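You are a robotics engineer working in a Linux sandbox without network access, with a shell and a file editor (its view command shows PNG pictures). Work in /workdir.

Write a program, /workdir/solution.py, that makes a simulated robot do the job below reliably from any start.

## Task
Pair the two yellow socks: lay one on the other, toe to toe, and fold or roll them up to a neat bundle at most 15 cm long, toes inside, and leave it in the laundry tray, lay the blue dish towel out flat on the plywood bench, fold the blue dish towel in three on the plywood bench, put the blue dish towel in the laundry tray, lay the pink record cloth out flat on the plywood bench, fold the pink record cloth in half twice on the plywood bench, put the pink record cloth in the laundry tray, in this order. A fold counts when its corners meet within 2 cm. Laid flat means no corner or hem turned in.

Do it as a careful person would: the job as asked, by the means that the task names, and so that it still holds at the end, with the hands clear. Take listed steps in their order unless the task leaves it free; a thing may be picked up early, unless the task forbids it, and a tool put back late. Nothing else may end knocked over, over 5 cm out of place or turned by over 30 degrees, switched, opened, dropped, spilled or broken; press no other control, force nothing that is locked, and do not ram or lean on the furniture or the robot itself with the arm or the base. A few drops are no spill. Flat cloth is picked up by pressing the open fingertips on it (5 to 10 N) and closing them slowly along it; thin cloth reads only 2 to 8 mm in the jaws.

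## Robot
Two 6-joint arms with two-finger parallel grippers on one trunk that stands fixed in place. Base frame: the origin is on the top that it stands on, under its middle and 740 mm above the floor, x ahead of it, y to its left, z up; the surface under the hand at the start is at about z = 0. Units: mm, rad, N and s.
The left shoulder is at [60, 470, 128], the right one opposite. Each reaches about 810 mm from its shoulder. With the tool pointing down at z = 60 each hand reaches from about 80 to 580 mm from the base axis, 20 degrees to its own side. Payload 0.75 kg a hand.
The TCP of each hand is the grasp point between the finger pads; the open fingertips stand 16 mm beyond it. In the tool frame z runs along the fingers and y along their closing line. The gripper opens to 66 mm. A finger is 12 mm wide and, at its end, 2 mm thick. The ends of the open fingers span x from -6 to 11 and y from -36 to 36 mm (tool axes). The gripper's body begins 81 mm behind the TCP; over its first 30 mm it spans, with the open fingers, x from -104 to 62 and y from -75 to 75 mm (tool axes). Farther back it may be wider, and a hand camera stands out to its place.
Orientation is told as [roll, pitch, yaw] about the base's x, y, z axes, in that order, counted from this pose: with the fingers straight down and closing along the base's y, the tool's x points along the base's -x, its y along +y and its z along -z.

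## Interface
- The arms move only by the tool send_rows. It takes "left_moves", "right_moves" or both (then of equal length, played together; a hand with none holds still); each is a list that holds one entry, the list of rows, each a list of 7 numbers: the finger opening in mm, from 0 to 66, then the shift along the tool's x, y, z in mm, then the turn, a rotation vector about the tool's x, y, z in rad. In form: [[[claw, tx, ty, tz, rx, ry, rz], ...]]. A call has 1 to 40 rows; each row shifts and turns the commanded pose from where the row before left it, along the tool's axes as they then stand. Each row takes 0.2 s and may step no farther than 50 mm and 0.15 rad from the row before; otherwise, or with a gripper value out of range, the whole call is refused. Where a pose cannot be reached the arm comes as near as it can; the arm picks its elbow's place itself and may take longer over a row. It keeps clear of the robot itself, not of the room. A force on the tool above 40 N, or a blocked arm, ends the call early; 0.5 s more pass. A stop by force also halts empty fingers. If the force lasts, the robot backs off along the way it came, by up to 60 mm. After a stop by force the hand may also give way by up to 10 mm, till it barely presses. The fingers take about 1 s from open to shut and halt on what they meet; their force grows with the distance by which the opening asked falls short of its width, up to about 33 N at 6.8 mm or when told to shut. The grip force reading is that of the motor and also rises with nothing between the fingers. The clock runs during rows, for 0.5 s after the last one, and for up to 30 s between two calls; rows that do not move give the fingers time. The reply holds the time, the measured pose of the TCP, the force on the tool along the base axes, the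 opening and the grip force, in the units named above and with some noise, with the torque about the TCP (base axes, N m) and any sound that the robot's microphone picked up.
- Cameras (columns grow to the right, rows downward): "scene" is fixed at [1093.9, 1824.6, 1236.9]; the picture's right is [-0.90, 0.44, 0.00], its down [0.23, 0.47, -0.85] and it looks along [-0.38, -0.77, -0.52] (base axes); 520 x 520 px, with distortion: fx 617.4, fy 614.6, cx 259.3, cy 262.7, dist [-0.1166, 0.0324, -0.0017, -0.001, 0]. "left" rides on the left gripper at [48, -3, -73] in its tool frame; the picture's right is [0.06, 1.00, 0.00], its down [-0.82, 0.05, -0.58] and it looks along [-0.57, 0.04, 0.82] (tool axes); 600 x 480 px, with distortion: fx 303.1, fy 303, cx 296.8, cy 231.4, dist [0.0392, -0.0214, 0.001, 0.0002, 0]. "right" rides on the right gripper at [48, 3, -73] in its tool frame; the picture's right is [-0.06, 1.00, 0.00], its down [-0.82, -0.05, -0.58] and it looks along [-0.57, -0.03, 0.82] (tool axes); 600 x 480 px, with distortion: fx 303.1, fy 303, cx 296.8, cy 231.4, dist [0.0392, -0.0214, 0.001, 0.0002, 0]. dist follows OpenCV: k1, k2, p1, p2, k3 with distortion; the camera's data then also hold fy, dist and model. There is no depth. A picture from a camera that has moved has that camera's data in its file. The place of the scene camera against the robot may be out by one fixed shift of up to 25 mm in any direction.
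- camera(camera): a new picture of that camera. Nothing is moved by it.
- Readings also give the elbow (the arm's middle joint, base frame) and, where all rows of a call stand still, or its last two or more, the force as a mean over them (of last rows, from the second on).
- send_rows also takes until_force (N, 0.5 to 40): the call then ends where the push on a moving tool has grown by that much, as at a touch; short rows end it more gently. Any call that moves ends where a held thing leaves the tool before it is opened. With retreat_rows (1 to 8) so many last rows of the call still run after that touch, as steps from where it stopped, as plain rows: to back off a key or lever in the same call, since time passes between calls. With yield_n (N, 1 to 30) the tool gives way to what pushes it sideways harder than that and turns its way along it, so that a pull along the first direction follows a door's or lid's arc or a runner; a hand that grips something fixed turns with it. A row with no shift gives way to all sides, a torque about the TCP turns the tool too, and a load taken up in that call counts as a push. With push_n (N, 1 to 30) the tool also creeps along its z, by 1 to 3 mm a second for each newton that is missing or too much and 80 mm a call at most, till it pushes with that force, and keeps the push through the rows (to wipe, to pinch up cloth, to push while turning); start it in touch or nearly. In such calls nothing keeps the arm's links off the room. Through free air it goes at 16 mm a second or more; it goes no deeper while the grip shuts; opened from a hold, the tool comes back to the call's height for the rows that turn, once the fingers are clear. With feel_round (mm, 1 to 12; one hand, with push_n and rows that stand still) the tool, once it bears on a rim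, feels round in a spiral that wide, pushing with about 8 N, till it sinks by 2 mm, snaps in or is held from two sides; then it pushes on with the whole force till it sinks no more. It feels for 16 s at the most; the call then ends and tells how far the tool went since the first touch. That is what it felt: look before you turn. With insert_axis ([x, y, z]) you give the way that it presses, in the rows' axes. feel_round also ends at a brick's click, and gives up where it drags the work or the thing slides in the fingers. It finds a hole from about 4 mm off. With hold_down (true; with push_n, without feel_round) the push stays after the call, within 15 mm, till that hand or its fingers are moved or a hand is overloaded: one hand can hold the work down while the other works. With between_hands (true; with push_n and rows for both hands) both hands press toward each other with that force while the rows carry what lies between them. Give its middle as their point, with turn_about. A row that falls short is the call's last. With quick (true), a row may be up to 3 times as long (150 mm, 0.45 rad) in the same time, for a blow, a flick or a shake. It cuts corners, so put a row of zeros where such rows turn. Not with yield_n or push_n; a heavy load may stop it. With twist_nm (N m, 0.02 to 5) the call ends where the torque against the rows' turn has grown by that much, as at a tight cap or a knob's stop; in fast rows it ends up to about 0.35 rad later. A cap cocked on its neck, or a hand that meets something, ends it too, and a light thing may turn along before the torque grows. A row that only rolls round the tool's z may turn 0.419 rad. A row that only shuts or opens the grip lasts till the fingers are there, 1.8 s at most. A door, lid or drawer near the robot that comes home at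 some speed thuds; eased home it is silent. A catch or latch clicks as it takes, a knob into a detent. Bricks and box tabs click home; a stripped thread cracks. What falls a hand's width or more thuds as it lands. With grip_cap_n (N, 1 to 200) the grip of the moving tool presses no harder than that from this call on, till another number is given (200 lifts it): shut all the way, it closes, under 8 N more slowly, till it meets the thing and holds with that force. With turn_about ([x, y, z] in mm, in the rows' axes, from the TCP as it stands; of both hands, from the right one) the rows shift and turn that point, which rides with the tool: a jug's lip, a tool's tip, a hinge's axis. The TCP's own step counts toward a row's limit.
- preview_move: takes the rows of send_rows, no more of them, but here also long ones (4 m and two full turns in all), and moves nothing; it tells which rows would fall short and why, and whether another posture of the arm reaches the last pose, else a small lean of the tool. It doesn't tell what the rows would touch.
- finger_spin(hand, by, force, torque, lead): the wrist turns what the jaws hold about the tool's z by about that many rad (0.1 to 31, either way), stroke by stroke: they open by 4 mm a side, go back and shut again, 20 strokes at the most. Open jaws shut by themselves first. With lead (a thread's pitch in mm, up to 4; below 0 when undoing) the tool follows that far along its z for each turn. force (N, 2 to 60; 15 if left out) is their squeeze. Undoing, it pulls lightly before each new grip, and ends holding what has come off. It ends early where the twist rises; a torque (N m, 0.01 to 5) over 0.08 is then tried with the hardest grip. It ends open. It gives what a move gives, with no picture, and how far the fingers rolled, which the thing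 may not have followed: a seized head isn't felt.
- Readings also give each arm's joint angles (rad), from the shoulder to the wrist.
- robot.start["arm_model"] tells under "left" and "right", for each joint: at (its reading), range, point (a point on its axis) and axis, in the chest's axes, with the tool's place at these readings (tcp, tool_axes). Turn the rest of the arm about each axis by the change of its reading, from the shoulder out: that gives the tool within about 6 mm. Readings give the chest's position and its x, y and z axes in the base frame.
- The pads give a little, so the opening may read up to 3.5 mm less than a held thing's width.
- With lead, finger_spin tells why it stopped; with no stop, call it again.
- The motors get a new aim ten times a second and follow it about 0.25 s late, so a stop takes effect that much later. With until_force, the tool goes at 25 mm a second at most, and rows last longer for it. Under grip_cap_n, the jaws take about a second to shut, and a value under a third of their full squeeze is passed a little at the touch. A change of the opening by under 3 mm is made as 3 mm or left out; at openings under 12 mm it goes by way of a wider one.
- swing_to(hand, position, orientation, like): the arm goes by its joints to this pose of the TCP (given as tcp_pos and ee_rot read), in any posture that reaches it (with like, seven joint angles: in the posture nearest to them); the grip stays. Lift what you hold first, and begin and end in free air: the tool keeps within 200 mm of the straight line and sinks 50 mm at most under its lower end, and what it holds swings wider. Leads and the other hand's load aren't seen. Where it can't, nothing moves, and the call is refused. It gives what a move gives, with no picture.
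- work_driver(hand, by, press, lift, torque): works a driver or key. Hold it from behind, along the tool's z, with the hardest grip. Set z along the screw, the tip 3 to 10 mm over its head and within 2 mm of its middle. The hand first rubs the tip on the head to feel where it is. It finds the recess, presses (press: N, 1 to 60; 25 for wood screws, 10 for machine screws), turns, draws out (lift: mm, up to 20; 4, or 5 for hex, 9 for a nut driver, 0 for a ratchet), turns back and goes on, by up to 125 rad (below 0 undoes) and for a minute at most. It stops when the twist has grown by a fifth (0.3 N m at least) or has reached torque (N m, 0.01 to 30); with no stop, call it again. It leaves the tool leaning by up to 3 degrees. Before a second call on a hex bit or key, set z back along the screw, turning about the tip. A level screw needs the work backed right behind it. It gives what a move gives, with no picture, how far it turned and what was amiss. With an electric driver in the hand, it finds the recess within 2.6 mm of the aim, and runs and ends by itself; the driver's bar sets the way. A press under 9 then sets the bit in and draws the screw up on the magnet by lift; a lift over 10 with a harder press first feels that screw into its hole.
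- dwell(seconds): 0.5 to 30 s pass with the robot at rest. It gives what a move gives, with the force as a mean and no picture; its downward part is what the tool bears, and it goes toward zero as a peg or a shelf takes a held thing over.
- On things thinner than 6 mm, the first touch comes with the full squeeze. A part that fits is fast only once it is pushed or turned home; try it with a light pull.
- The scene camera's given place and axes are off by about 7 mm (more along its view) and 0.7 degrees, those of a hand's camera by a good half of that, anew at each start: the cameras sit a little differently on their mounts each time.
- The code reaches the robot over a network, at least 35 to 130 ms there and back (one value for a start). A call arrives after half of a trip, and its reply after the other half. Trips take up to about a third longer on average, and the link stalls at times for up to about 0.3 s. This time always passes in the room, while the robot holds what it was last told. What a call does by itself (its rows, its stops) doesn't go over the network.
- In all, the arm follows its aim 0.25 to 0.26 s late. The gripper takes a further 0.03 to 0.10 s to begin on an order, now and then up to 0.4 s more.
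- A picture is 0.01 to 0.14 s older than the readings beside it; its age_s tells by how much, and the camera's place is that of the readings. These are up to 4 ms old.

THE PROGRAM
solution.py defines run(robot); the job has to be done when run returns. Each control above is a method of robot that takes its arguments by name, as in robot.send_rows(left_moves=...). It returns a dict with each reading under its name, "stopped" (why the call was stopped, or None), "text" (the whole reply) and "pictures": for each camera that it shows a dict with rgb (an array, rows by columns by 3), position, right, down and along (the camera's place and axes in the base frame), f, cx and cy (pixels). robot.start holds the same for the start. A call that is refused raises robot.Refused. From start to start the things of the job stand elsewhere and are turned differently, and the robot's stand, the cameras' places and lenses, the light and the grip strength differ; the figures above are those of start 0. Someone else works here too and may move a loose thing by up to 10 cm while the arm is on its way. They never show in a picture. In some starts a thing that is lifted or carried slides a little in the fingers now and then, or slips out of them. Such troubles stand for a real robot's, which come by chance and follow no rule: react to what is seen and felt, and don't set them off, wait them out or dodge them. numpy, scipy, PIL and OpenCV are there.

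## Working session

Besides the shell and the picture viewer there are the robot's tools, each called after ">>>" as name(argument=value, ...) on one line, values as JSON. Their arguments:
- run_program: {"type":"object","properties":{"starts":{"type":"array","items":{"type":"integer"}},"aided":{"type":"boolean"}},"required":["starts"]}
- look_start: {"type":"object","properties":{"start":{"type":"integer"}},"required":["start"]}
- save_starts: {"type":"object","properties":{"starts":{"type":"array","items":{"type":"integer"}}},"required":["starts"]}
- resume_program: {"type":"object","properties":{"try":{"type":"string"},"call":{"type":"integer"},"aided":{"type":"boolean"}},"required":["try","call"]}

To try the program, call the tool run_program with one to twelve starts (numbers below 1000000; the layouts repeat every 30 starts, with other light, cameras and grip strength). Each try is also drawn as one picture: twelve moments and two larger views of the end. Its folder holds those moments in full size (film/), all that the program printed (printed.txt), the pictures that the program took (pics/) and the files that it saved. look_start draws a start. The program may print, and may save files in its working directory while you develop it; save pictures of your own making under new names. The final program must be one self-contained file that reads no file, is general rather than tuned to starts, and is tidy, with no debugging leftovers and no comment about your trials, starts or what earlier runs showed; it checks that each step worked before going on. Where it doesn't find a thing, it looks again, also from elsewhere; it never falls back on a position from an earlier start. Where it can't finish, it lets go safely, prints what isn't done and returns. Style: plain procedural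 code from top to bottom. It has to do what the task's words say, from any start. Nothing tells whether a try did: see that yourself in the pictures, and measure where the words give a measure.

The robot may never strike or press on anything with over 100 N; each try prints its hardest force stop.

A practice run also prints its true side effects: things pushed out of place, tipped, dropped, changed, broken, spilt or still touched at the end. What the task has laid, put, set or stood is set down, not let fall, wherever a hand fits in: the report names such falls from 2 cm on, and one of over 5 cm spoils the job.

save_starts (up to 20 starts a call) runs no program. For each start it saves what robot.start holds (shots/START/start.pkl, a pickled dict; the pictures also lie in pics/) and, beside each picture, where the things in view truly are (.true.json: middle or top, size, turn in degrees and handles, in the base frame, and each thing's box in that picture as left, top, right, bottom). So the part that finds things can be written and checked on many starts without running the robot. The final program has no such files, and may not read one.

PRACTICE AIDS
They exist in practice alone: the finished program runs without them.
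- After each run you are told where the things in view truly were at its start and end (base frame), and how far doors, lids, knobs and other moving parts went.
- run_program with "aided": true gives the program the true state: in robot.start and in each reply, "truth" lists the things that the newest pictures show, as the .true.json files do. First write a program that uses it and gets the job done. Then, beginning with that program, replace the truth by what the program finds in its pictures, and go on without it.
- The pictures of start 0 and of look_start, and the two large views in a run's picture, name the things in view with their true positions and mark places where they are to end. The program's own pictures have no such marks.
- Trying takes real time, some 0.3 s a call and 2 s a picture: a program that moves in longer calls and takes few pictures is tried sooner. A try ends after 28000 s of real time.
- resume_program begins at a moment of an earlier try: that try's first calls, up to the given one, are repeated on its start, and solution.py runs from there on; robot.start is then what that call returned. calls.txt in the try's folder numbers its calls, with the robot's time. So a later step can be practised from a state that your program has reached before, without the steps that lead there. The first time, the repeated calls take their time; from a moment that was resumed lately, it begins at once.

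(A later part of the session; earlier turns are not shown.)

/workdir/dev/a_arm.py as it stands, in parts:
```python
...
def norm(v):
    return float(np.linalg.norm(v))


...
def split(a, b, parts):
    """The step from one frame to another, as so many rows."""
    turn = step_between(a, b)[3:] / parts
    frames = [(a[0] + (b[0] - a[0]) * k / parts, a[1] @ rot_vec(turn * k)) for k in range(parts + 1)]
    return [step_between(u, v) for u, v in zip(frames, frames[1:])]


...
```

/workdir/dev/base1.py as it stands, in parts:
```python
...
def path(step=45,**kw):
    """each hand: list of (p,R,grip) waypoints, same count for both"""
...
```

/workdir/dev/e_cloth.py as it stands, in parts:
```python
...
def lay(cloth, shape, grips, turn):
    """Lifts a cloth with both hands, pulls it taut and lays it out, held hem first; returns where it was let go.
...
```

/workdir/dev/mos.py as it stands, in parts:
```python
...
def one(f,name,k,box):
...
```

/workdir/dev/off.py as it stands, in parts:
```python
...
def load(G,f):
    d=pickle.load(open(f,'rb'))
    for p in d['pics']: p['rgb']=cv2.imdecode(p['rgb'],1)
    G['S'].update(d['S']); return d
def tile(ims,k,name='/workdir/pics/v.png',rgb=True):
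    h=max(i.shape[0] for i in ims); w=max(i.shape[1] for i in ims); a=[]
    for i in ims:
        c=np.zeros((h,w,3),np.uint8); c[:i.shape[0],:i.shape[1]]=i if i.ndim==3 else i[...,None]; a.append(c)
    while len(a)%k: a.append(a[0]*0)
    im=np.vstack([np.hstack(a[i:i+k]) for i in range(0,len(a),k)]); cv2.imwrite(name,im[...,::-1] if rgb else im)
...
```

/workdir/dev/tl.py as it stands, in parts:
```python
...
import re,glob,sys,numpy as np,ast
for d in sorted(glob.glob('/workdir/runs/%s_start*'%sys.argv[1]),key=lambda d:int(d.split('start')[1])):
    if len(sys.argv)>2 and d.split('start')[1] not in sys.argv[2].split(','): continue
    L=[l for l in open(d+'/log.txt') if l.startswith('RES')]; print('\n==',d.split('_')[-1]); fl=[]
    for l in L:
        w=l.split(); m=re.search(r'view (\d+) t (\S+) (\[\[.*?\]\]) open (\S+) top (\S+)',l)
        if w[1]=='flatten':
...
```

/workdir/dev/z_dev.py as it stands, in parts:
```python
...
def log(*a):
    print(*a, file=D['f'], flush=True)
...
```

```bash
cd /workdir/dev; cat b_cam.py d_see.py z_dev.py
```

```text
# ---------------------------------------------------------------- the hand cameras

FINGER_CORNERS = np.array([[8.1, -33.5, 16], [8.1, 33.5, 16]])
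FINGER_OUTLINES = [[[0, 212], [200, 150], [212, 210], [100, 480], [0, 480]],
                   [[600, 212], [380, 150], [368, 210], [465, 480], [600, 480]]]


def snap(hand):
    """A picture from a hand, with the joint angles and the camera's mount."""
    data = S['robot'].camera(camera=hand)
    trace_snap(hand, data)  #DEV
    data = data['pictures'][hand]
    tcp, axes = read_pose(hand)
    q = inverse(hand, tcp, axes)
    return dict(hand=hand, rgb=np.array(data['rgb']), q=joint_readings(hand) if q is None else q,
                lens=np.array([[data['f'], 0, data['cx']], [0, data['fy'], data['cy']], [0, 0, 1]]),
                dist=np.array(data['dist'], float), seat=axes.T @ (vec(*data['position']) - tcp),
                facing=axes.T @ np.array([data['right'], data['down'], data['along']], float).T)


def camera_pose(pic, error=None):
    """True place and axes of a picture's camera. The error: six joint offsets, mount shift, mount turn."""
    error = S['error'][pic['hand']] if error is None else error
    tcp, axes = forward(pic['hand'], pic['q'] + error[:6])
    return tcp + axes @ (pic['seat'] + error[6:9]), axes @ rot_vec(error[9:]) @ pic['facing']


def rays(pic, pixels):
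    flat = cv2.undistortPoints(np.asarray(pixels, float).reshape(-1, 1, 2), pic['lens'], pic['dist'])[:, 0]
    flat = np.c_[flat, np.ones(len(flat))]
    return flat / np.linalg.norm(flat, axis=1)[:, None]


def project(pic, points):
    """Pixels of points in the base frame; far outside the picture for points that are not in view."""
    place, axes = camera_pose(pic)
    local = (np.asarray(points, np.float32) - place.astype(np.float32)) @ axes.astype(np.float32)
    depth = np.maximum(local[..., 2], 1)
    x, y = local[..., 0] / depth, local[..., 1] / depth
    k1, k2, p1, p2, k3 = (float(v) for v in pic['dist'])
    r = np.minimum(x * x + y * y, 2.5)
    gain = 1 + r * (k1 + r * (k2 + r * k3))
    u = (x * gain + 2 * p1 * x * y + p2 * (r + 2 * x * x)) * float(pic['lens'][0, 0]) + float(pic['lens'][0, 2])
    v = (y * gain + 2 * p2 * x * y + p1 * (r + 2 * y * y)) * float(pic['lens'][1, 1]) + float(pic['lens'][1, 2])
    return np.where(r < 2.5, u, -99).astype(np.float32), np.where(r < 2.5, v, -99).astype(np.float32)


def find_fingers(pics):
    """The corners of the open fingertips, and the pixels that the fingers leave free."""
    grey = np.sort([cv2.GaussianBlur(cv2.cvtColor(p['rgb'], cv2.COLOR_RGB2GRAY), (0, 0), 0.7) for p in pics], 0)[-2]
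    free = np.full(grey.shape, 255, np.uint8)
    corners = []
    for sign, left, outline in ((1, 140, FINGER_OUTLINES[0]), (-1, 350, FINGER_OUTLINES[1])):
        window = grey[140:240, left:left + 100]
        y, x = np.nonzero(window < cv2.threshold(window, 0, 255, cv2.THRESH_OTSU)[0])
        best = np.argsort(sign * x - 1.5 * y)[-3:]
        corners.append([x[best].mean() + left, y[best].mean() + 140])
        cv2.fillPoly(free, [np.array(outline)], 0)
    return np.array(corners), free


def matched_rays(pics):
    """Pairs of rays to the same feature, for every two pictures."""
    sift = cv2.SIFT_create(1000, contrastThreshold=0.02)
    found = []
    for pic in pics:
        grey = (255 * (cv2.cvtColor(pic['rgb'], cv2.COLOR_RGB2GRAY) / 255) ** 0.6).astype(np.uint8)
        keys, marks = sift.detectAndCompute(cv2.GaussianBlur(grey, (0, 0), 0.6), S['free'][pic['hand']])
        found.append((rays(pic, [k.pt for k in keys]), np.sqrt(marks / marks.sum(1)[:, None])) if len(keys) > 9 else None)
    pairs = []
    for i, a in enumerate(found):
        for j, b in enumerate(found[:i]):
            if a is None or b is None:
                continue
            likeness = a[1] @ b[1].T
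            best = likeness.argmax(1)
            top = 1 - np.partition(likeness, -2, axis=1)[:, -2:]
            good = np.nonzero((top[:, 1] < 0.6 * top[:, 0]) & (likeness.argmax(0)[best] == np.arange(len(best))))[0]
            if len(good) >= 5:
                good = good[::1 + len(good) // 50]
                pairs.append((i, j, a[0][good], b[0][best[good]]))
    return pairs


def calibrate(pics):
    """Finds the joint offsets and camera mounts under which the pictures agree with each other."""
    corners = {}
    S['free'] = {}
    for hand in HANDS:
        corners[hand], S['free'][hand] = find_fingers([p for p in pics if p['hand'] == hand])
    pairs = matched_rays(pics)
    spread = np.r_[np.tile([0.03, 0.005, 0.005, 0.04, 0.035, 0.05] + [4] * 3 + [0.005] * 3, 2), [0.0015] * 6 * len(pics)]
    x = np.zeros(len(spread))
    for sweep in range(12):
        scale = max(0.7, 12 * 0.65 ** sweep)
        normal, slope = np.diag(1 / spread ** 2), x / spread ** 2
        cameras, chains = [], []
        for i, pic in enumerate(pics):
            first, own = 12 * HANDS.index(pic['hand']), slice(24 + 6 * i, 30 + 6 * i)
            error = x[first:first + 12] + np.r_[x[own], np.zeros(6)]
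            place, axes = camera_pose(pic, error)
            chain = np.zeros((6, len(x)))
            for k, nudge in enumerate(np.eye(12) * 1e-5):
                moved, tilted = camera_pose(pic, error + nudge)
                chain[:, first + k] = np.r_[moved - place, (tilted @ axes.T)[[2, 0, 1], [1, 2, 0]]] / 1e-5
            chain[:, own] = chain[:, first:first + 6]
            cameras.append((place, axes))
            chains.append(chain)
        for i, j, a, b in pairs:
            a, b, base = a @ cameras[i][1].T, b @ cameras[j][1].T, cameras[j][0] - cameras[i][0]
            way = unit(base)
            na, nb = np.cross(way, a), np.cross(b, way)
            size = np.sqrt((na * na + nb * nb).sum(1) + 1e-9)[:, None] / pics[i]['lens'][0, 0]
            skew = np.cross(a, b) / size
            miss = skew @ way
            shift = (skew - miss[:, None] * way) / norm(base)
            part = np.c_[-shift, np.cross(a, nb) / size, shift, np.cross(b, na) / size]
            weight = 1 / (scale * (1 + (miss / scale) ** 2)) ** 2
            chain = np.vstack([chains[i], chains[j]])
            normal += chain.T @ (part.T @ (part * weight[:, None])) @ chain
            slope += chain.T @ (part.T @ (weight * miss))
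        for n, hand in enumerate(HANDS):
            pic, mount = next(p for p in pics if p['hand'] == hand), slice(12 * n + 6, 12 * n + 12)
            miss = finger_miss(pic, corners[hand], x[mount])
            part = np.array([finger_miss(pic, corners[hand], x[mount] + d) - miss for d in np.eye(6) * 1e-5]).T / 1e-5
            normal[mount, mount] += part.T @ part
            slope[mount] += part.T @ miss
        x -= np.linalg.solve(normal, slope)
    for n, hand in enumerate(HANDS):
        S['error'][hand] = x[12 * n:12 * n + 12]
        S['aim'][hand] = where(hand)


def finger_miss(pic, corners, mount):
    seen = rays(pic, corners)
    due = (FINGER_CORNERS - pic['seat'] - mount[:3]) @ rot_vec(mount[3:]) @ pic['facing']
    return (due[:, :2] / due[:, 2:] - seen[:, :2] / seen[:, 2:]).ravel() * 200


# ---------------------------------------------------------------- seeing things on the bench

CELL = 2.0
ORIGIN = vec(-40, -600)
GRID = np.stack(np.meshgrid(np.arange(410) * CELL + ORIGIN[0], np.arange(650) * CELL + ORIGIN[1], indexing='ij'), -1)


def cell_of(xy):
    index = np.round((np.asarray(xy)[..., :2] - ORIGIN) / CELL).astype(int)
    return np.clip(index[..., 0], 0, GRID.shape[0] - 1), np.clip(index[..., 1], 0, GRID.shape[1] - 1)


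def warped(pic, height):
    """A picture as seen from above on a level plane, and how well each cell is seen."""
    u, v = project(pic, np.dstack([GRID, np.full(GRID.shape[:2], height)]))
    rgb = cv2.remap(cv2.GaussianBlur(pic['rgb'].astype(np.float32), (0, 0), 0.7), u, v, cv2.INTER_LINEAR) + 2
    room = cv2.distanceTransform(np.pad(S['free'][pic['hand']][1:-1, 1:-1], 1), cv2.DIST_L2, 3)
    place = camera_pose(pic)[0]
    far = ((GRID - place[:2]) ** 2).sum(-1) + (place[2] - height) ** 2
    return rgb, np.minimum(cv2.remap(room, u, v, cv2.INTER_LINEAR) / 25, 1) ** 2 * (300 * place[2] / far) ** 4


def learn_bench(pics):
    """Notes the tint of the bench in each camera, against which all colours are judged, and how far it reaches."""
    S['wood'] = {}
    middle = (np.abs(GRID - [350, -50]) < [200, 280]).all(-1)
    for hand in HANDS:
        views = [warped(p, 0) for p in pics if p['hand'] == hand]
        rgb = np.concatenate([view[middle & (weight > 0)] for view, weight in views])
        S['wood'][hand] = np.median(np.log(rgb[:, ::2] / rgb[:, 1:2]), 0)
    wood = ndimage.binary_opening(top_view(pics, 'wood', 0.0)[0], iterations=5)
    hull = cv2.convexHull(np.argwhere(wood)[:, ::-1].astype(np.int32))
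    S['bench'] = cv2.fillConvexPoly(np.zeros(wood.shape, np.uint8), hull, 1) > 0
    for hand in HANDS:
        S['bench'] &= np.linalg.norm(GRID - S['shoulder'][hand][:2], axis=-1) > 130


def likeness(rgb, hand, colour):
    """Above zero where the colour is seen."""
    red, blue = np.moveaxis(np.log(rgb[..., ::2] / rgb[..., 1:2]) - S['wood'][hand], -1, 0)
    if colour == 'yellow':
        score = np.minimum(-blue - 0.23, 0.45 - np.abs(red - 0.1))
    elif colour == 'blue':
        score = np.minimum(-red - 0.15, blue - 0.39)
    elif colour == 'pink':
        score = np.minimum(red + 0.6 * blue - 0.28, np.minimum(red, blue - 0.05))
    elif colour == 'wood':
        score = np.minimum(0.12 - np.abs(red), 0.14 - np.abs(blue))
    else:
        score = np.minimum(np.minimum(0.17 - np.abs(blue - 0.31), 0.16 - np.abs(red + 0.16)), rgb[..., 1] / 80 - 1)
    return np.clip(score, -0.15, 0.15)


def top_view(pics, colour, height):
    """Where on the bench the pictures show a colour, and where they show anything."""
    total, sure = np.zeros((2, *GRID.shape[:2]))
    for pic in pics:
        rgb, weight = warped(pic, height)
        seen = weight > 0
        score, bright = likeness(rgb[seen], pic['hand'], colour), rgb[seen].max(-1)
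        weight = weight[seen] * ((bright > 62) | ((bright > 28) & (score > 0.1)))
        total[seen] += weight * score
        sure[seen] += weight
    known = sure > 1e-5
    score = cv2.GaussianBlur(np.where(known, total / (sure + 1e-12), -0.05), (0, 0), 0.8)
    return ndimage.binary_opening(score > 0), known


def shape_of(mask, known):
    """The outline of a patch, counterclockwise with a point every 2 mm, and which of it is truly seen."""
    line = max(cv2.findContours(mask.astype(np.uint8), cv2.RETR_EXTERNAL, cv2.CHAIN_APPROX_NONE)[0], key=len)[:, 0, ::-1]
    line = ndimage.gaussian_filter1d(line * CELL + ORIGIN, 1.0, axis=0, mode='wrap')
    if cross(line, np.roll(line, -1, 0)).sum() < 0:
        line = line[::-1]
    closed = np.vstack([line, line[:1]])
    run = np.r_[0, np.cumsum(np.linalg.norm(np.diff(closed, axis=0), axis=1))]
    line = np.stack([np.interp(np.arange(0, run[-1], 2.0), run, closed[:, k]) for k in (0, 1)], 1)
    hidden = ndimage.binary_dilation(ndimage.binary_opening(~known & ~mask, iterations=2), iterations=4)
    return dict(mask=mask, known=known, line=line, seen=~hidden[cell_of(line)],
                area=mask.sum() * CELL ** 2, centre=GRID[mask].mean(0))


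def patches(pics, colour, height):
    """The patches of a colour on the bench, the largest first."""
    mask, known = top_view(pics, colour, height)
    mask = ndimage.binary_fill_holes(mask)
    labels, count = ndimage.label(mask)
    sizes = np.bincount(labels.ravel(), minlength=count + 1)[1:] * CELL ** 2
    shapes = [shape_of(labels == k + 1, known) for k in np.argsort(-sizes) if sizes[k] > 3000]
    return [dict(s, colour=colour, height=height, all=mask, window=40) for s in shapes if S['bench'][cell_of(s['centre'])]]


def line_through(points):
    """The middle and direction (first point toward last) of a line fit, and the largest miss."""
    middle = points.mean(0)
    way = np.linalg.svd(points - middle, full_matrices=False)[2][0]
    way = way * np.sign(way @ (points[-1] - points[0]))
    return middle, way, float(np.abs(cross(points - middle, way)).max())


def corners_of(shape):
    """The points where an outline turns sharply; the lower its flaw, the more one is like a cloth's corner."""
    line, count = shape['line'], len(shape['line'])
    before, after = line - np.roll(line, 12, 0), np.roll(line, -12, 0) - line
    turn = np.arctan2(cross(before, after), (before * after).sum(1))
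    found = []
    for i in np.nonzero((turn > 0.7) & (turn == ndimage.maximum_filter1d(turn, 25, mode='wrap')))[0]:
        (a, back, rough_a), (b, ahead, rough_b) = (line_through(line[(i + s * np.arange(4, 21)) % count]) for s in (-1, 1))
        angle = np.arctan2(cross(ahead, back), ahead @ back) % (2 * np.pi)
        meet = a + back * cross(b - a, ahead) / cross(back, ahead) if 0.3 < angle < 2.8 else line[i]
        blunt = np.linalg.norm(line - meet, axis=1).min()
        found.append(dict(at=meet if blunt < 7 else line[i], index=i, hems=(ahead, back), inward=unit(ahead + back), angle=angle,
                          flaw=abs(angle - np.pi / 2) / 0.25 + max(blunt - 3, 0) / 3 + (rough_a + rough_b) / 4))
    return found


def axis_of(shape, way):
    """Of the four directions along the smallest rectangle round an outline, the nearest to `way`."""
    slant = np.radians(cv2.minAreaRect(shape['line'].astype(np.float32))[2])
    return heading(angle_of(way) + wrap(4 * (slant - angle_of(way))) / 4)


def box_of(shape, way):
    """A four-sided fit to an outline: box[i, j] is the corner at end i along `way` and on side j across it."""
    line, ahead = shape['line'], axis_of(shape, way)
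    local = line @ np.c_[ahead, across(ahead)]
    low, high = local.min(0), local.max(0)
    local = (2 * local - low - high) / (high - low)
    sides = {}
    for axis in (0, 1):
        for end in (0, 1):
            on_side = (np.abs(local[:, 1 - axis]) < 0.72) & (local[:, axis] * (2 * end - 1) > 0)
            fit = cv2.fitLine(line[on_side].astype(np.float32), cv2.DIST_L1, 0, 0.01, 0.01).ravel().astype(float)
            sides[axis, end] = fit[2:], fit[:2]
    box = np.zeros((2, 2, 2))
    for i, j in np.ndindex(2, 2):
        (a, u), (b, v) = sides[0, i], sides[1, j]
        box[i, j] = a + u * cross(b - a, v) / cross(u, v)
    return box


def boxed(shape, box):
    """A patch whose outline is taken to be just its box."""
    corners = box.reshape(4, 2)[[0, 2, 3, 1]]
    inside = np.all([cross(b - a, GRID - a) > 0 for a, b in zip(corners, np.roll(corners, -1, 0))], 0)
    return dict(shape, all=inside, window=85)


def dent(shape, at):
    """How far a patch falls short of a place."""
    return 0.0 if shape['mask'][cell_of(at)] else np.linalg.norm(shape['line'] - at, axis=1).min()


def sides_of(box):
    """The two lengths and the two widths of a box."""
    return np.linalg.norm(box[1] - box[0], axis=1), np.linalg.norm(box[:, 1] - box[:, 0], axis=1)


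def size_of(shape):
    """The width and the length of the smallest rectangle round an outline."""
    return np.sort(cv2.minAreaRect(shape['line'].astype(np.float32))[1])


def drift(shape, pic, at):
    """How far a picture shows the outline near a place from where it was; None if it is not there any more."""
    mask, known = top_view([pic], shape['colour'], shape['height'])
    mask = ndimage.binary_fill_holes(mask)
    i, j = cell_of(at)
    new, old = (np.pad((2.0 * m - 1) * k, size)[i:i + 2 * size + 1, j:j + 2 * size + 1].astype(np.float32)
                for m, k, size in ((mask, known, shape['window']), (shape['all'], 1, shape['window'] + 13)))
    shifts = np.stack(np.mgrid[13:-14:-1, 13:-14:-1], -1) * CELL
    fit = cv2.matchTemplate(old, new, cv2.TM_CCORR) / max(np.abs(new).sum(), 1) - 1e-4 * (shifts ** 2).sum(-1)
    best = shifts[np.unravel_index(fit.argmax(), fit.shape)]
    log('    drift', pic['hand'], best, round(float(fit.max()), 2))  #DEV
    return best if fit.max() > 0.75 and norm(best) < 22 else None


def right_edge(pics, x):
    """How far to the right the bench reaches about so far ahead."""
    wood = ndimage.binary_closing(top_view(pics, 'wood', 0.0)[0], iterations=2)
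    (first, last), (_, inside) = cell_of([[x - 140, 0], [x + 140, -500]])
    runs = np.argmin(wood[first:last, inside::-1], axis=1)
    if (runs > 5).sum() < 20:
        raise GiveUp('the edge of the bench is not to be seen')
    return GRID[0, inside, 1] - (np.median(runs[runs > 5]) - 0.5) * CELL


# ---------------------------------------------------------------- the tray

TRAY_SIZE, TRAY_FLOOR, TRAY_RIM = vec(350, 320), 4.0, 35.0


def beyond_rim(points, tray):
    """How far places lie outside a tray's rim; below zero inside it."""
    return (np.abs((points - tray['centre']) @ np.c_[tray['out'], tray['side']]) - TRAY_SIZE / 2).max(-1)


def fit_tray(pics):
    """Where an outline of the tray's size best parts white from wood; None if it fits nowhere.

    Of the tray's axes, `out` runs away from the robot and `side` to its left.
    """
    white = top_view(pics, 'white', TRAY_RIM)[0].astype(np.float32) - top_view(pics, 'wood', TRAY_RIM)[0]
    around = np.stack(np.mgrid[-125:126, -125:126], -1) * CELL
    best, most = None, 0.45
    for yaw in np.radians(np.arange(-30, 31)):
        tray = dict(centre=vec(0, 0), out=heading(yaw), side=across(heading(yaw)))
        gap = beyond_rim(around, tray)
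        ring = -np.sign(gap) * np.maximum(22 - np.abs(gap), 0)
        fit = cv2.filter2D(white, -1, (ring / np.abs(ring).sum()).astype(np.float32), borderType=cv2.BORDER_CONSTANT)
        if fit.max() > most:
            best, most = dict(tray, centre=GRID[np.unravel_index(fit.argmax(), fit.shape)]), fit.max()
    log('RES tray', best and (best['centre'], np.degrees(angle_of(best['out'])).round()), round(float(most), 2), truth('laundry')['centre'], truth('laundry')['yaw'])  #DEV
    return best


def in_tray(out, side):
    return S['tray']['centre'] + out * S['tray']['out'] + side * S['tray']['side']


def tray_edge():
    """How far to the left the bench is free of the tray."""
    return min(in_tray(end * TRAY_SIZE[0] / 2, -TRAY_SIZE[1] / 2)[1] for end in (-1, 1))

import time, pickle
np.set_printoptions(precision=2, suppress=True, linewidth=200)
D = dict(n=0, t=time.time(), f=open('log.txt', 'w'), pics=[], truth={})
def log(*a):
    print(*a, file=D['f'], flush=True)
KNOWN=('time_s','left_','right_','chest','left joints','right joints')
def trace_move(hands, sent, n):
    r = S['last']; D['n'] += 1
    log(f"[{D['n']}] rows={n} t={r['time_s']} real={time.time()-D['t']:.0f} {r['stopped'] or ''}", *[l for l in r['text'].split('\n') if not l.startswith(KNOWN)],
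        *[f"| {h[0]} {where(h)[:3].round(0)} {where(h)[3:]} lag{(read_pose(h)[0]-sent[h][0]).round(0)} Fz={r[h+'_contact_force'][2]} op={r[h+'_opening']}/{r[h+'_gripper_force']}" for h in hands])
    keep_truth(r)
    if r['time_s'] > D.get('cap', 1e9): raise SystemError('time cap')
def keep_truth(r):
    for t in r.get('truth') or []:
        D['truth'].setdefault(t['name'], [])
    seen = {}
    for t in r.get('truth') or []: seen.setdefault(t['name'], []).append(t)
    D['truth'].update(seen)
def trace_snap(hand, r):
    D['n'] += 1; keep_truth(r); log(f"[{D['n']}] cam {hand}")
def truth(name, k=0):
    return [v for n, v in D['truth'].items() if name in n][0][k]
def tlog(name):
    for n, v in D['truth'].items():
        if name in n:
            for t in v: log('    TRUE', n, 'c', t['centre'], 'own', t['own_corners'], 'open', t['lies_open'], 'top', t['top_z'])
def keep(tag, pics):
    D['pics'].append(1)
    with open(f"v{len(D['pics']):03d}_{tag}.pkl", 'wb') as f:
        pickle.dump(dict(pics=[dict({k: v for k, v in p.items() if isinstance(k, str)}, rgb=cv2.imencode('.png', p['rgb'])[1]) for p in pics], truth=dict(D['truth']), n=D['n'], n0=D.get('n0', 0),
                     S={k: v for k, v in S.items() if k not in ('robot', 'last', 'free')}), f)
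```

```bash
cd /workdir/dev; cat > rv.py <<'E'
"""rv.py colour half RUN_startS:view,... : raw first picture crop + mosaic round the thing"""
import sys,glob,pickle; sys.path.insert(0,'/workdir/dev')
import mos; from off import *
name=sys.argv[1]; h=float(sys.argv[2]); ims=[]
for a in sys.argv[4:]:
    run,sel=a.split(':')
    for v in sel.split(','):
        f=glob.glob(f'/workdir/runs/{run}/v{int(v):03d}*.pkl')[0]
        c=[t for n,v in pickle.load(open(f,"rb"))["truth"].items() if name in n for t in v][0]["centre"]
        ims.append(mos.one(f,name,int(sys.argv[3]),[max(c[0]-h,-38),max(c[1]-h,-598),c[0]+h,c[1]+h]))
tile(ims,min(len(ims),max(1,1900//ims[0].shape[1])))
E
python3 rv.py pink 100 3 037_start150:44,50 037_start151:44,50 037_start152:39,45 037_start154:33,39,70,76 037_start159:49,55 037_start163:32,38 037_start152:77 037_start165:71; cp ../pics/v.png ../pics/v1.png;  python3 rv.py blue 170 2 037_start155:55,61 037_start162:44,50 037_start167:41,47,73,79 037_start168:54,60; cp ../pics/v.png ../pics/v2.png
```

```text
(no output)
```

View /workdir/pics/v1.png

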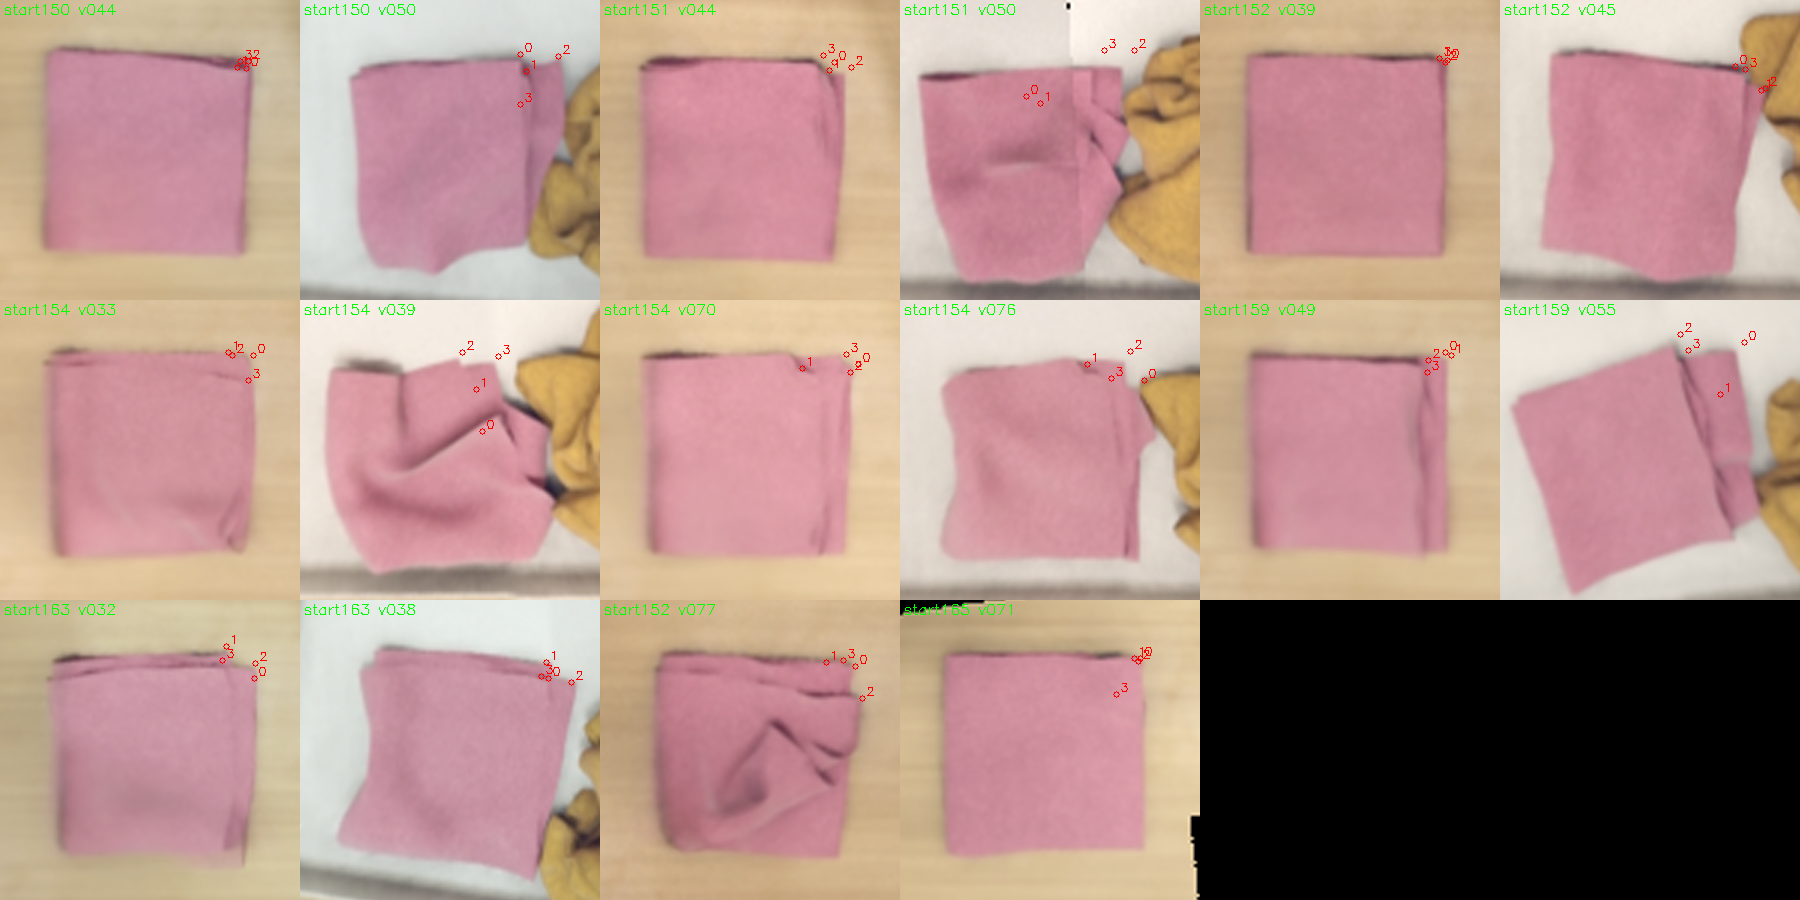

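View /workdir/pics/v2.png

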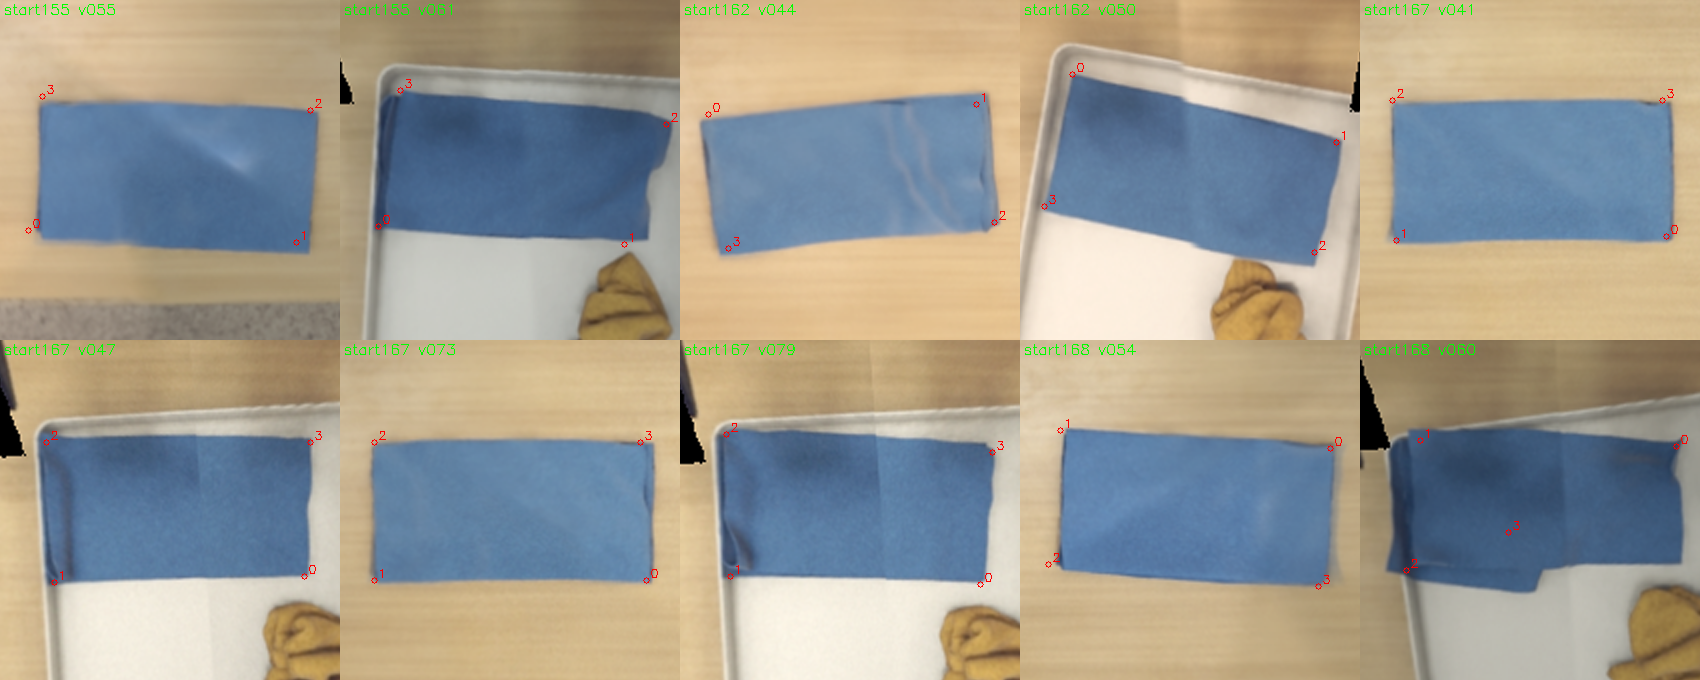

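```bash
cd /workdir/dev; cat > f2.py <<'E'
"""f2.py RUN: first folds of the pink cloth, corner by corner"""
import re,glob,sys,numpy as np,ast
def cs(l):
    m=re.search(r'view (\d+) t (\S+) (\[\[.*?\]\]) open (\S+) top (\S+)',l); return m and (np.array(ast.literal_eval(m.group(3))),m.group(1))
for R in sys.argv[1:]:
  for d in sorted(glob.glob('/workdir/runs/%s_start*'%R),key=lambda d:int(d.split('start')[1])):
    L=[l for l in open(d+'/log.txt') if l.startswith('RES')]; lay=''; flat=None; laid=None; st=0
    for l in L:
        w=l.split()
        if w[1]=='lay': lay=w[2]; st=0
        if w[1]=='flatten': flat=cs(l); st+=1
        if w[1]=='skew': flat=cs(l)
        if w[1]=='laid': laid=cs(l)
        if w[1]=='size' and flat and 'off' in l:
            c0=flat[0]; c,v=cs(l); v0=flat[1]; flat=None
            if max(np.linalg.norm(a-b) for a in c0 for b in c0)>420: continue
            off=ast.literal_eval(re.search(r'off (\[\[.*?\]\])',l).group(1)); m=c0.mean(0); o=[]
            for far in (0,1):
                for left in (0,1):
                    i=[k for k in range(4) if (c0[k,0]>m[0])==far and (c0[k,1]>m[1])==left][0]
                    o.append('%s%s z%-2d->%-9s z%-2d'%('top bot'.split()[far],'RL'[left],c0[i,2],str(off[i]).replace(' ',''),c[i,2]))
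            print(d[-12:].replace('_start',':'),'v%s-%s'%(v0,v),lay[:3],st,' | '.join(o))
E
python3 f2.py 037
```

```text
037:150 v31-35 awa 2 topR z1 ->[1,8]     z1  | topL z10->[6,-5]    z13 | botR z7 ->[4,-1]    z1  | botL z1 ->[8,-11]   z9 
037:151 v29-33 awa 1 topR z1 ->[-2,3]    z1  | topL z13->[10,-19]  z13 | botR z14->[-2,8]    z1  | botL z10->[11,2]    z1 
037:152 v23-27 tow 2 topR z12->[0,1]     z8  | topL z11->[7,-5]    z16 | botR z6 ->[-1,2]    z1  | botL z1 ->[4,2]     z1 
037:152 v62-65 tow 1 topR z15->[-4,17]   z13 | topL z12->[1,1]     z7  | botR z1 ->[19,1]    z5  | botL z1 ->[3,-16]   z7 
037:154 v14-18 tow 2 topR z1 ->[-1,5]    z1  | topL z11->[0,0]     z8  | botR z1 ->[22,3]    z1  | botL z1 ->[3,4]     z1 
037:154 v54-58 awa 1 topR z3 ->[7,1]     z4  | topL z1 ->[-2,-9]   z2  | botR z9 ->[10,34]   z1  | botL z1 ->[8,1]     z12
037:157 v55-59 awa 2 topR z12->[7,2]     z13 | topL z1 ->[13,-1]   z11 | botR z5 ->[5,1]     z1  | botL z1 ->[21,-10]  z15
037:159 v32-36 awa 1 topR z1 ->[16,5]    z2  | topL z2 ->[-4,1]    z16 | botR z1 ->[6,-4]    z1  | botL z13->[26,-4]   z1 
037:162 v73-77 tow 2 topR z1 ->[0,5]     z1  | topL z7 ->[-7,-21]  z11 | botR z1 ->[1,14]    z1  | botL z8 ->[1,-9]    z1 
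037:163 v16-20 awa 1 topR z1 ->[-2,-4]   z1  | topL z8 ->[-3,-21]  z7  | botR z12->[0,10]    z1  | botL z8 ->[20,-3]   z1 
037:165 v21-25 awa 2 topR z1 ->[-1,3]    z3  | topL z1 ->[9,2]     z4  | botR z8 ->[34,-5]   z1  | botL z1 ->[31,-18]  z4 
037:165 v58-62 awa 2 topR z5 ->[-4,1]    z9  | topL z1 ->[29,-15]  z2  | botR z1 ->[-5,1]    z1  | botL z6 ->[6,0]     z1 
```

```bash
cd /workdir/dev; python3 rv.py pink 165 2 037_start151:29,33 037_start152:62,65 037_start154:14,18,54,58 037_start159:32,36 037_start163:16,20 037_start165:58,62 037_start150:31,35 037_start162:73,77 037_start157:55,59
```

```text
(no output)
```

View /workdir/pics/v.png

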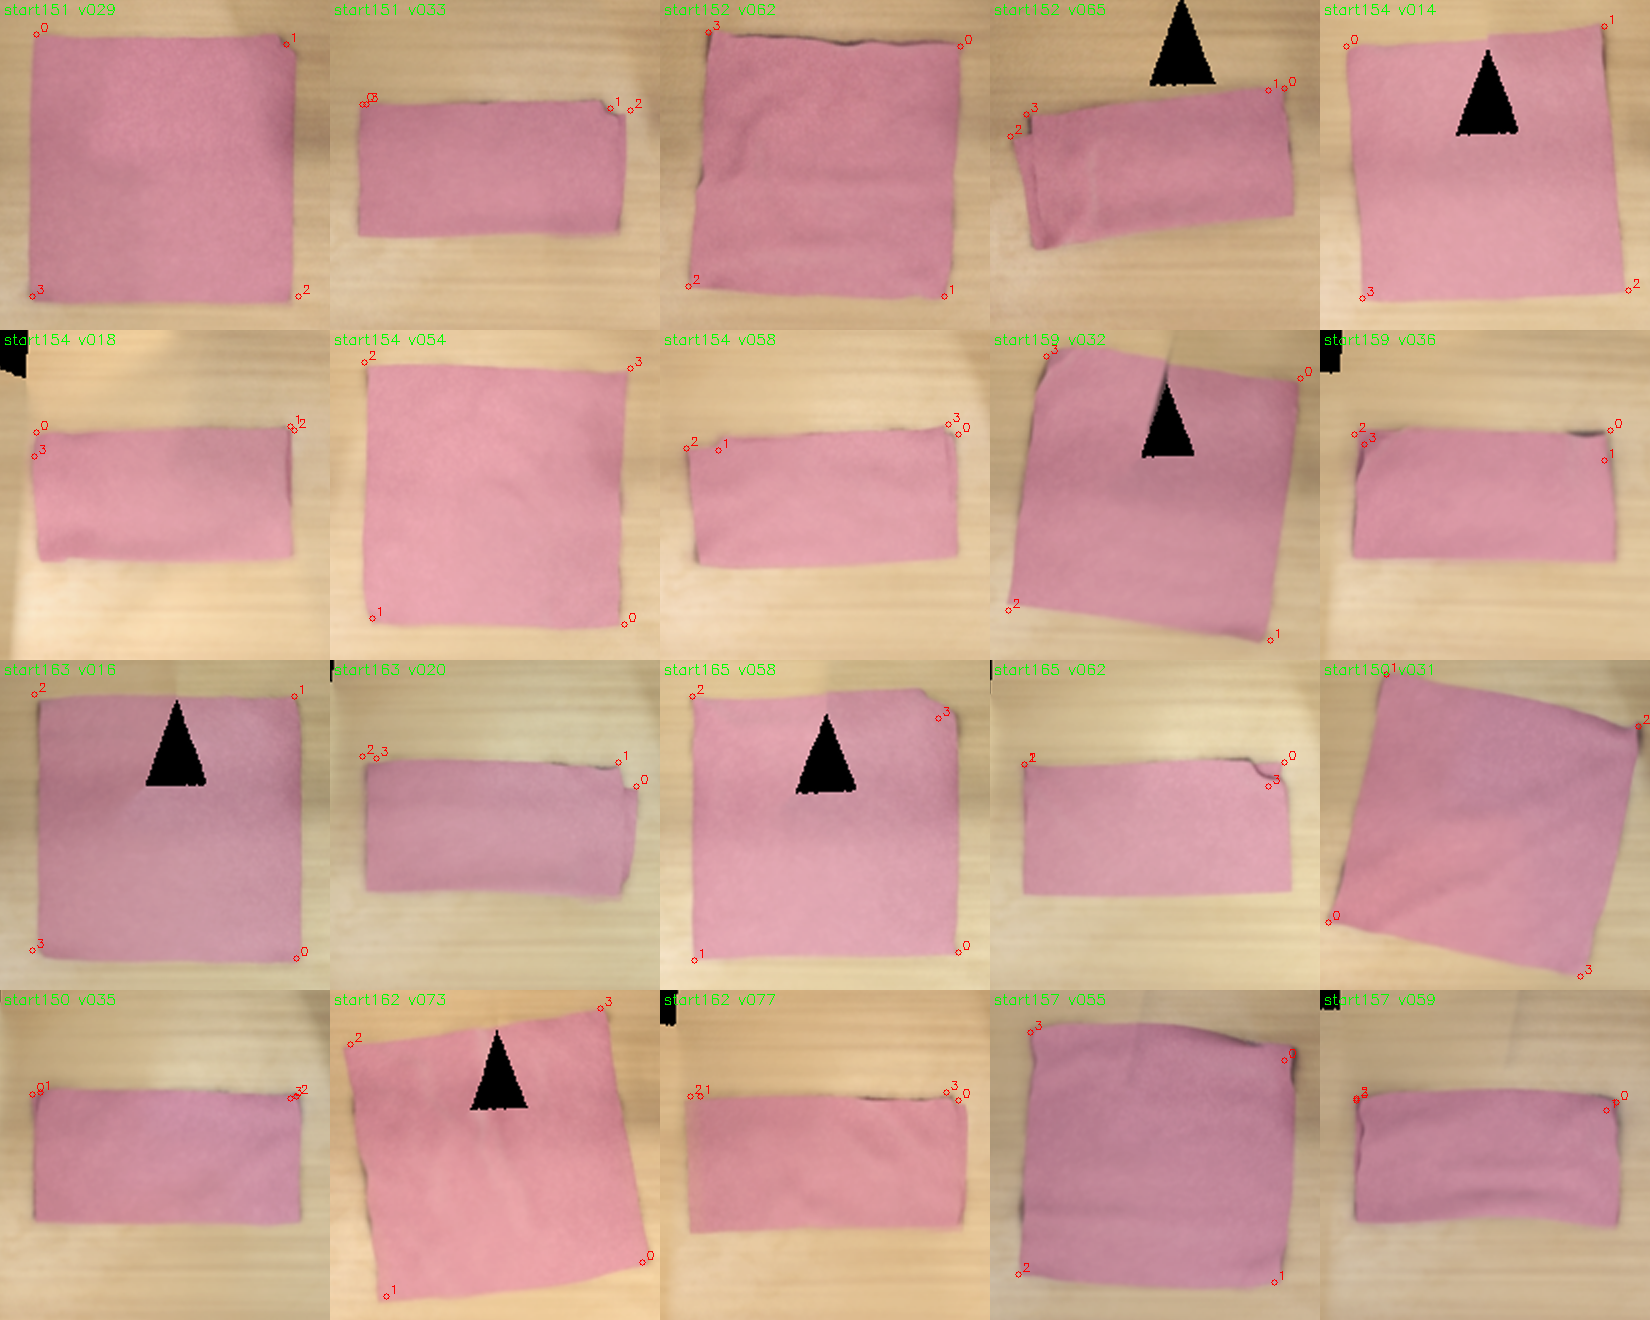

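```bash
cd /workdir/dev; for o in old1 old2 old3 old4 old5 old6 old7 old8; do echo == $o $(ls $o | tr '\n' ' '); grep -h -A1 "^def fold" $o/*.py | grep -v "^--" | cut -c1-170; done; ls ../runs | cut -d_ -f1 | uniq -c | awk '{printf "%s:%s ",$2,$1}'
```

```text
== old1 a_arm.py b_cam.py c_hand.py d_see.py e_cloth.py f_sock.py x_common.py
def fold(shape, way, share, hands=HANDS):
    """Folds one end of a cloth along `way`, so that its corners land at that share of its length."""
def folded(cloth, way, share, hands=HANDS, shape=None):
    done = fold(shape, way, share, hands)
== old2 a_arm.py b_cam.py c_hand.py d_see.py e_cloth.py f_sock.py g_run.py
def fold(shape, way, share, hands):
    """Folds one end of a cloth along `way`, so that its corners land at that share of its length; returns it anew."""
def fold_away(cloth, pics):
    """Lays a cloth out flat, folds it and puts it in the tray; begins anew where a step comes out badly."""
def fold_socks(pair, toe):
    """Folds the feet onto the legs and the cuffs over the feet; returns the bundle, or what came of it."""
== old3 a_arm.py b_cam.py c_hand.py d_see.py e_cloth.py f_sock.py g_run.py
def fold(shape, way, share, hands):
    """Folds one end of a cloth along `way`, so that its corners land at that share of its length; returns it anew."""
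def fold_away(cloth, pics):
    """Lays a cloth out flat, folds it and puts it in the tray; begins anew where a step comes out badly."""
def fold_socks(pair, toe):
    """Folds the feet onto the legs and the cuffs over the feet; returns the bundle, or what came of it."""
== old4 a_arm.py b_cam.py c_hand.py d_see.py e_cloth.py f_sock.py g_run.py
def fold(shape, way, share):
    """Folds one end of a cloth along `way`, so that its corners land at that share of its length; returns it anew.
def fold_away(cloth, pics):
    """Lays a cloth out flat, folds it and puts it in the tray; begins anew where a step comes out badly."""
def fold_socks(pair, toe):
    """Folds the feet onto the legs and the cuffs over the feet; returns the bundle, or what came of it."""
== old5 a_arm.py b_cam.py c_hand.py d_see.py e_cloth.py f_sock.py g_run.py
def fold_in_three(shape, way):
    """Takes a cloth a third along `way` and lays that crease on the far hem, the first third trailing on top."""
def fold_in_half(shape, way, goal):
    """Lifts a cloth by its middle line till both halves hang, and lays them down along `way`, the crease at the goal."""
def fold_away(cloth, pics):
    """Lays a cloth out flat, folds it and puts it in the tray; begins anew where a step comes out badly."""
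def fold_socks(pair, toe):
    """Folds the feet onto the legs and the cuffs over the feet; returns the bundle, or what came of it."""
== old6 a_arm.py b_cam.py c_hand.py d_see.py e_cloth.py f_sock.py g_run.py
def fold_in_three(shape, way):
    """Takes a cloth a third along `way` and lays that crease on the far hem, the first third trailing on top."""
def fold_in_half(shape, way, goal, least, tries):
    """Lifts a cloth by its middle line till both halves hang, and lays them down along `way`, the crease at the goal."""
def fold_away(cloth, pics):
    """Lays a cloth out flat, folds it and puts it in the tray; begins anew where a step comes out badly."""
def fold_socks(pair, toe):
    """Folds the feet onto the legs and the cuffs over the feet; returns the bundle, or what came of it."""
== old7 a_arm.py b_cam.py c_hand.py d_see.py e_cloth.py f_sock.py g_run.py
def fold_in_three(shape, way):
    """Takes a cloth a third along `way` and lays that crease on the far hem, the first third trailing on top."""
def fold_in_half(shape):
    """Lifts a cloth by its middle line till both halves hang, and lays them down with the crease away from the robot."""
def fold_over(shape):
    """Scoops up the right end of a cloth that is folded in half and lays it on the left end."""
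def fold_away(cloth, pics):
    """Lays a cloth out flat, folds it and puts it in the tray; begins anew where a step comes out badly."""
def fold_socks(pair, toe):
    """Folds the feet onto the legs and the cuffs over the feet; returns the bundle, or what came of it."""
== old8 a_arm.py b_cam.py c_hand.py d_see.py e_cloth.py f_sock.py g_run.py
def fold_in_three(shape, way):
    """Takes a cloth a third along `way` and lays that crease on the far hem, the first third trailing on top."""
def fold_in_half(shape):
    """Lifts a cloth by its middle line till both halves hang, and lays them down with the crease away from the robot."""
def fold_over(shape):
    """Scoops up the right end of a cloth that is folded in half and lays it on the left end."""
def fold_away(cloth, pics):
    """Lays a cloth out flat, folds it and puts it in the tray; begins anew where a step comes out badly."""
def fold_socks(pair, toe):
    """Folds the feet onto the legs and the cuffs over the feet; returns the bundle, or what came of it."""
003:1 004:1 005:1 006:6 007:6 008:6 009:12 010:12 011:1 012:1 013:12 014:1 015:1 016:1 017:12 018:1 019:1 020:1 021:1 022:12 023:12 024:1 025:1 026:12 027:12 028:12 029:1 030:1 031:1 032:1 033:1 034:1 035:1 036:1 037:12 
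```

```bash
cd /workdir/dev; sed -n '/^def fold(/,/^def fold_away/p' old4/e_cloth.py | cut -c1-200; for r in 017 022 023; do echo $r; grep -c "def fold_in_half" ../runs/${r}_start*/solution.py | head -1; done; python3 fl.py 017 pink | cut -c1-190 | head -60
```

```text
def fold(shape, way, share):
    """Folds one end of a cloth along `way`, so that its corners land at that share of its length; returns it anew.

    Each hand first sights the other end itself, so that the errors of its arm drop out.
    """
    depth, opening, tilt = (DEPTH, 52, 0.0) if way[0] else (PILE_DEPTH, OPEN, 0.035)
    for attempt in range(4):
        box = box_of(shape, way)
        grips, ends = (end_holds(shape, box, end, depth) for end in (0, 1))
        sides = (box[1] - box[0])[np.argsort(-box[0, :, 1])]
        spans = dict(zip(HANDS, sides)) if len(grips) == 2 else {'left': sides.mean(0)}
        there = sight(boxed(shape, box), stances(ends, dict.fromkeys(ends, 0.0)), ends)
        here = there and take(boxed(shape, box), grips, dict.fromkeys(grips, 0.0), opening, 0, tilt)
        note(f"fold {way} {box.reshape(4, 2).round(0).tolist()} here {here} there {there}", shape['colour'])  #DEV
        if here:
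            places = {h: raised(shifted(S['aim'][h], share * (spans[h] + there[h] - here[h]) - 2 * depth * grips[h][1]), 10)
                      for h in grips}
            if flip({h: leaning_back(h, p, grips[h][1]) for h, p in places.items()}):
                stroke({h: (p[:2] - PIN * grips[h][1], -grips[h][1]) for h, p in places.items()}, 0, 2)
            return find(shape['colour'], overview(shape['centre'][1]), 5.0)[0]
        shape = find(shape['colour'], overview(shape['centre'][1]), shape['height'])[0]
    return shape


def has_size(shape, size):
    """Whether a folded cloth has the size and the square outline that it has when its corners meet."""
    miss = size_of(shape) - np.sort(size)
    judge(f"size {size_of(shape)} fill {shape['area'] / size_of(shape).prod():.2f}", shape)  #DEV
    return -24 < miss.min() and miss.max() < 28 and shape['area'] > 0.8 * size_of(shape).prod()


def fold_away(cloth, pics):
017
../runs/017_start0/solution.py:0
022
../runs/022_start10/solution.py:0
023
../runs/023_start30/solution.py:0
== start0
   RES fold [[174.0, -141.0], [174.0, 141.0], [582.0, -129.0], [579.0, 147.0]]

== start1
   RES fold [[445.0, 192.0], [462.0, -66.0], [185.0, 169.0], [203.0, -93.0]]

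   RES fold [[179.0, 168.0], [307.0, 186.0], [207.0, -92.0], [338.0, -81.0]]

== start2
== start3
   RES fold [[176.0, -122.0], [176.0, 156.0], [582.0, -124.0], [583.0, 156.0]]

== start4
== start5
== start6
== start7
   RES fold [[447.0, 194.0], [477.0, -67.0], [194.0, 159.0], [218.0, -103.0]]

   RES fold [[197.0, 155.0], [324.0, 180.0], [222.0, -102.0], [351.0, -89.0]]

== start8
== start11
== start13
== start20
```

```bash
cd /workdir/dev; for r in 022 023; do for d in ../runs/${r}_start*; do echo "== ${d##*/}"; grep -E "^RES (fold|size)" $d/log.txt | python3 -c "
import sys,re,ast,numpy as np
for l in sys.stdin:
    m=re.search(r'view (\d+) t (\S+) (\[\[.*?\]\]) open (\S+) top (\S+)',l)
    if not m: continue
    c=np.array(ast.literal_eval(m.group(3))); c2=c[:,:2]; n=np.linalg.norm
    pr=sorted((n(c2[i]-c2[j]),i,j) for i in range(4) for j in range(i))
    if l.split()[1]=='size' and pr[1][0]<90 and pr[-1][0]>150: print('  v',m.group(1),l[9:24],[(c2[i]-c2[j]).tolist() for _,i,j in pr[:2]],c[:,2].tolist())
"; done; done 2>&1 | grep -B1 "^  v" | grep -v "^--"
```

```text
== 022_start16
  v 44 [133.55 269.37] [[-6, -18], [18, 7]] [1, 5, 22, 19]
== 022_start19
  v 53 [130.26 272.26] [[-29, -9], [-48, -9]] [6, 5, 1, 4]
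== 022_start22
  v 52 [143.4  242.81] [[-10, -3], [50, -7]] [54, 27, 11, 6]
== 023_start46
  v 34 [133.47 261.12] [[-3, 6], [-20, 18]] [1, 21, 1, 1]
== 023_start48
  v 63 [141.55 261.71] [[18, -6], [25, -23]] [2, 1, 1, 17]
== 023_start52
  v 46 [133.05 271.94] [[0, -4], [8, -2]] [4, 15, 16, 3]
== 023_start55
  v 37 [145.24 274.65] [[22, -6], [-29, 5]] [2, 1, 9, 3]
== 023_start57
  v 36 [131.54 274.03] [[-2, 6], [5, 4]] [6, 5, 11, 1]
```

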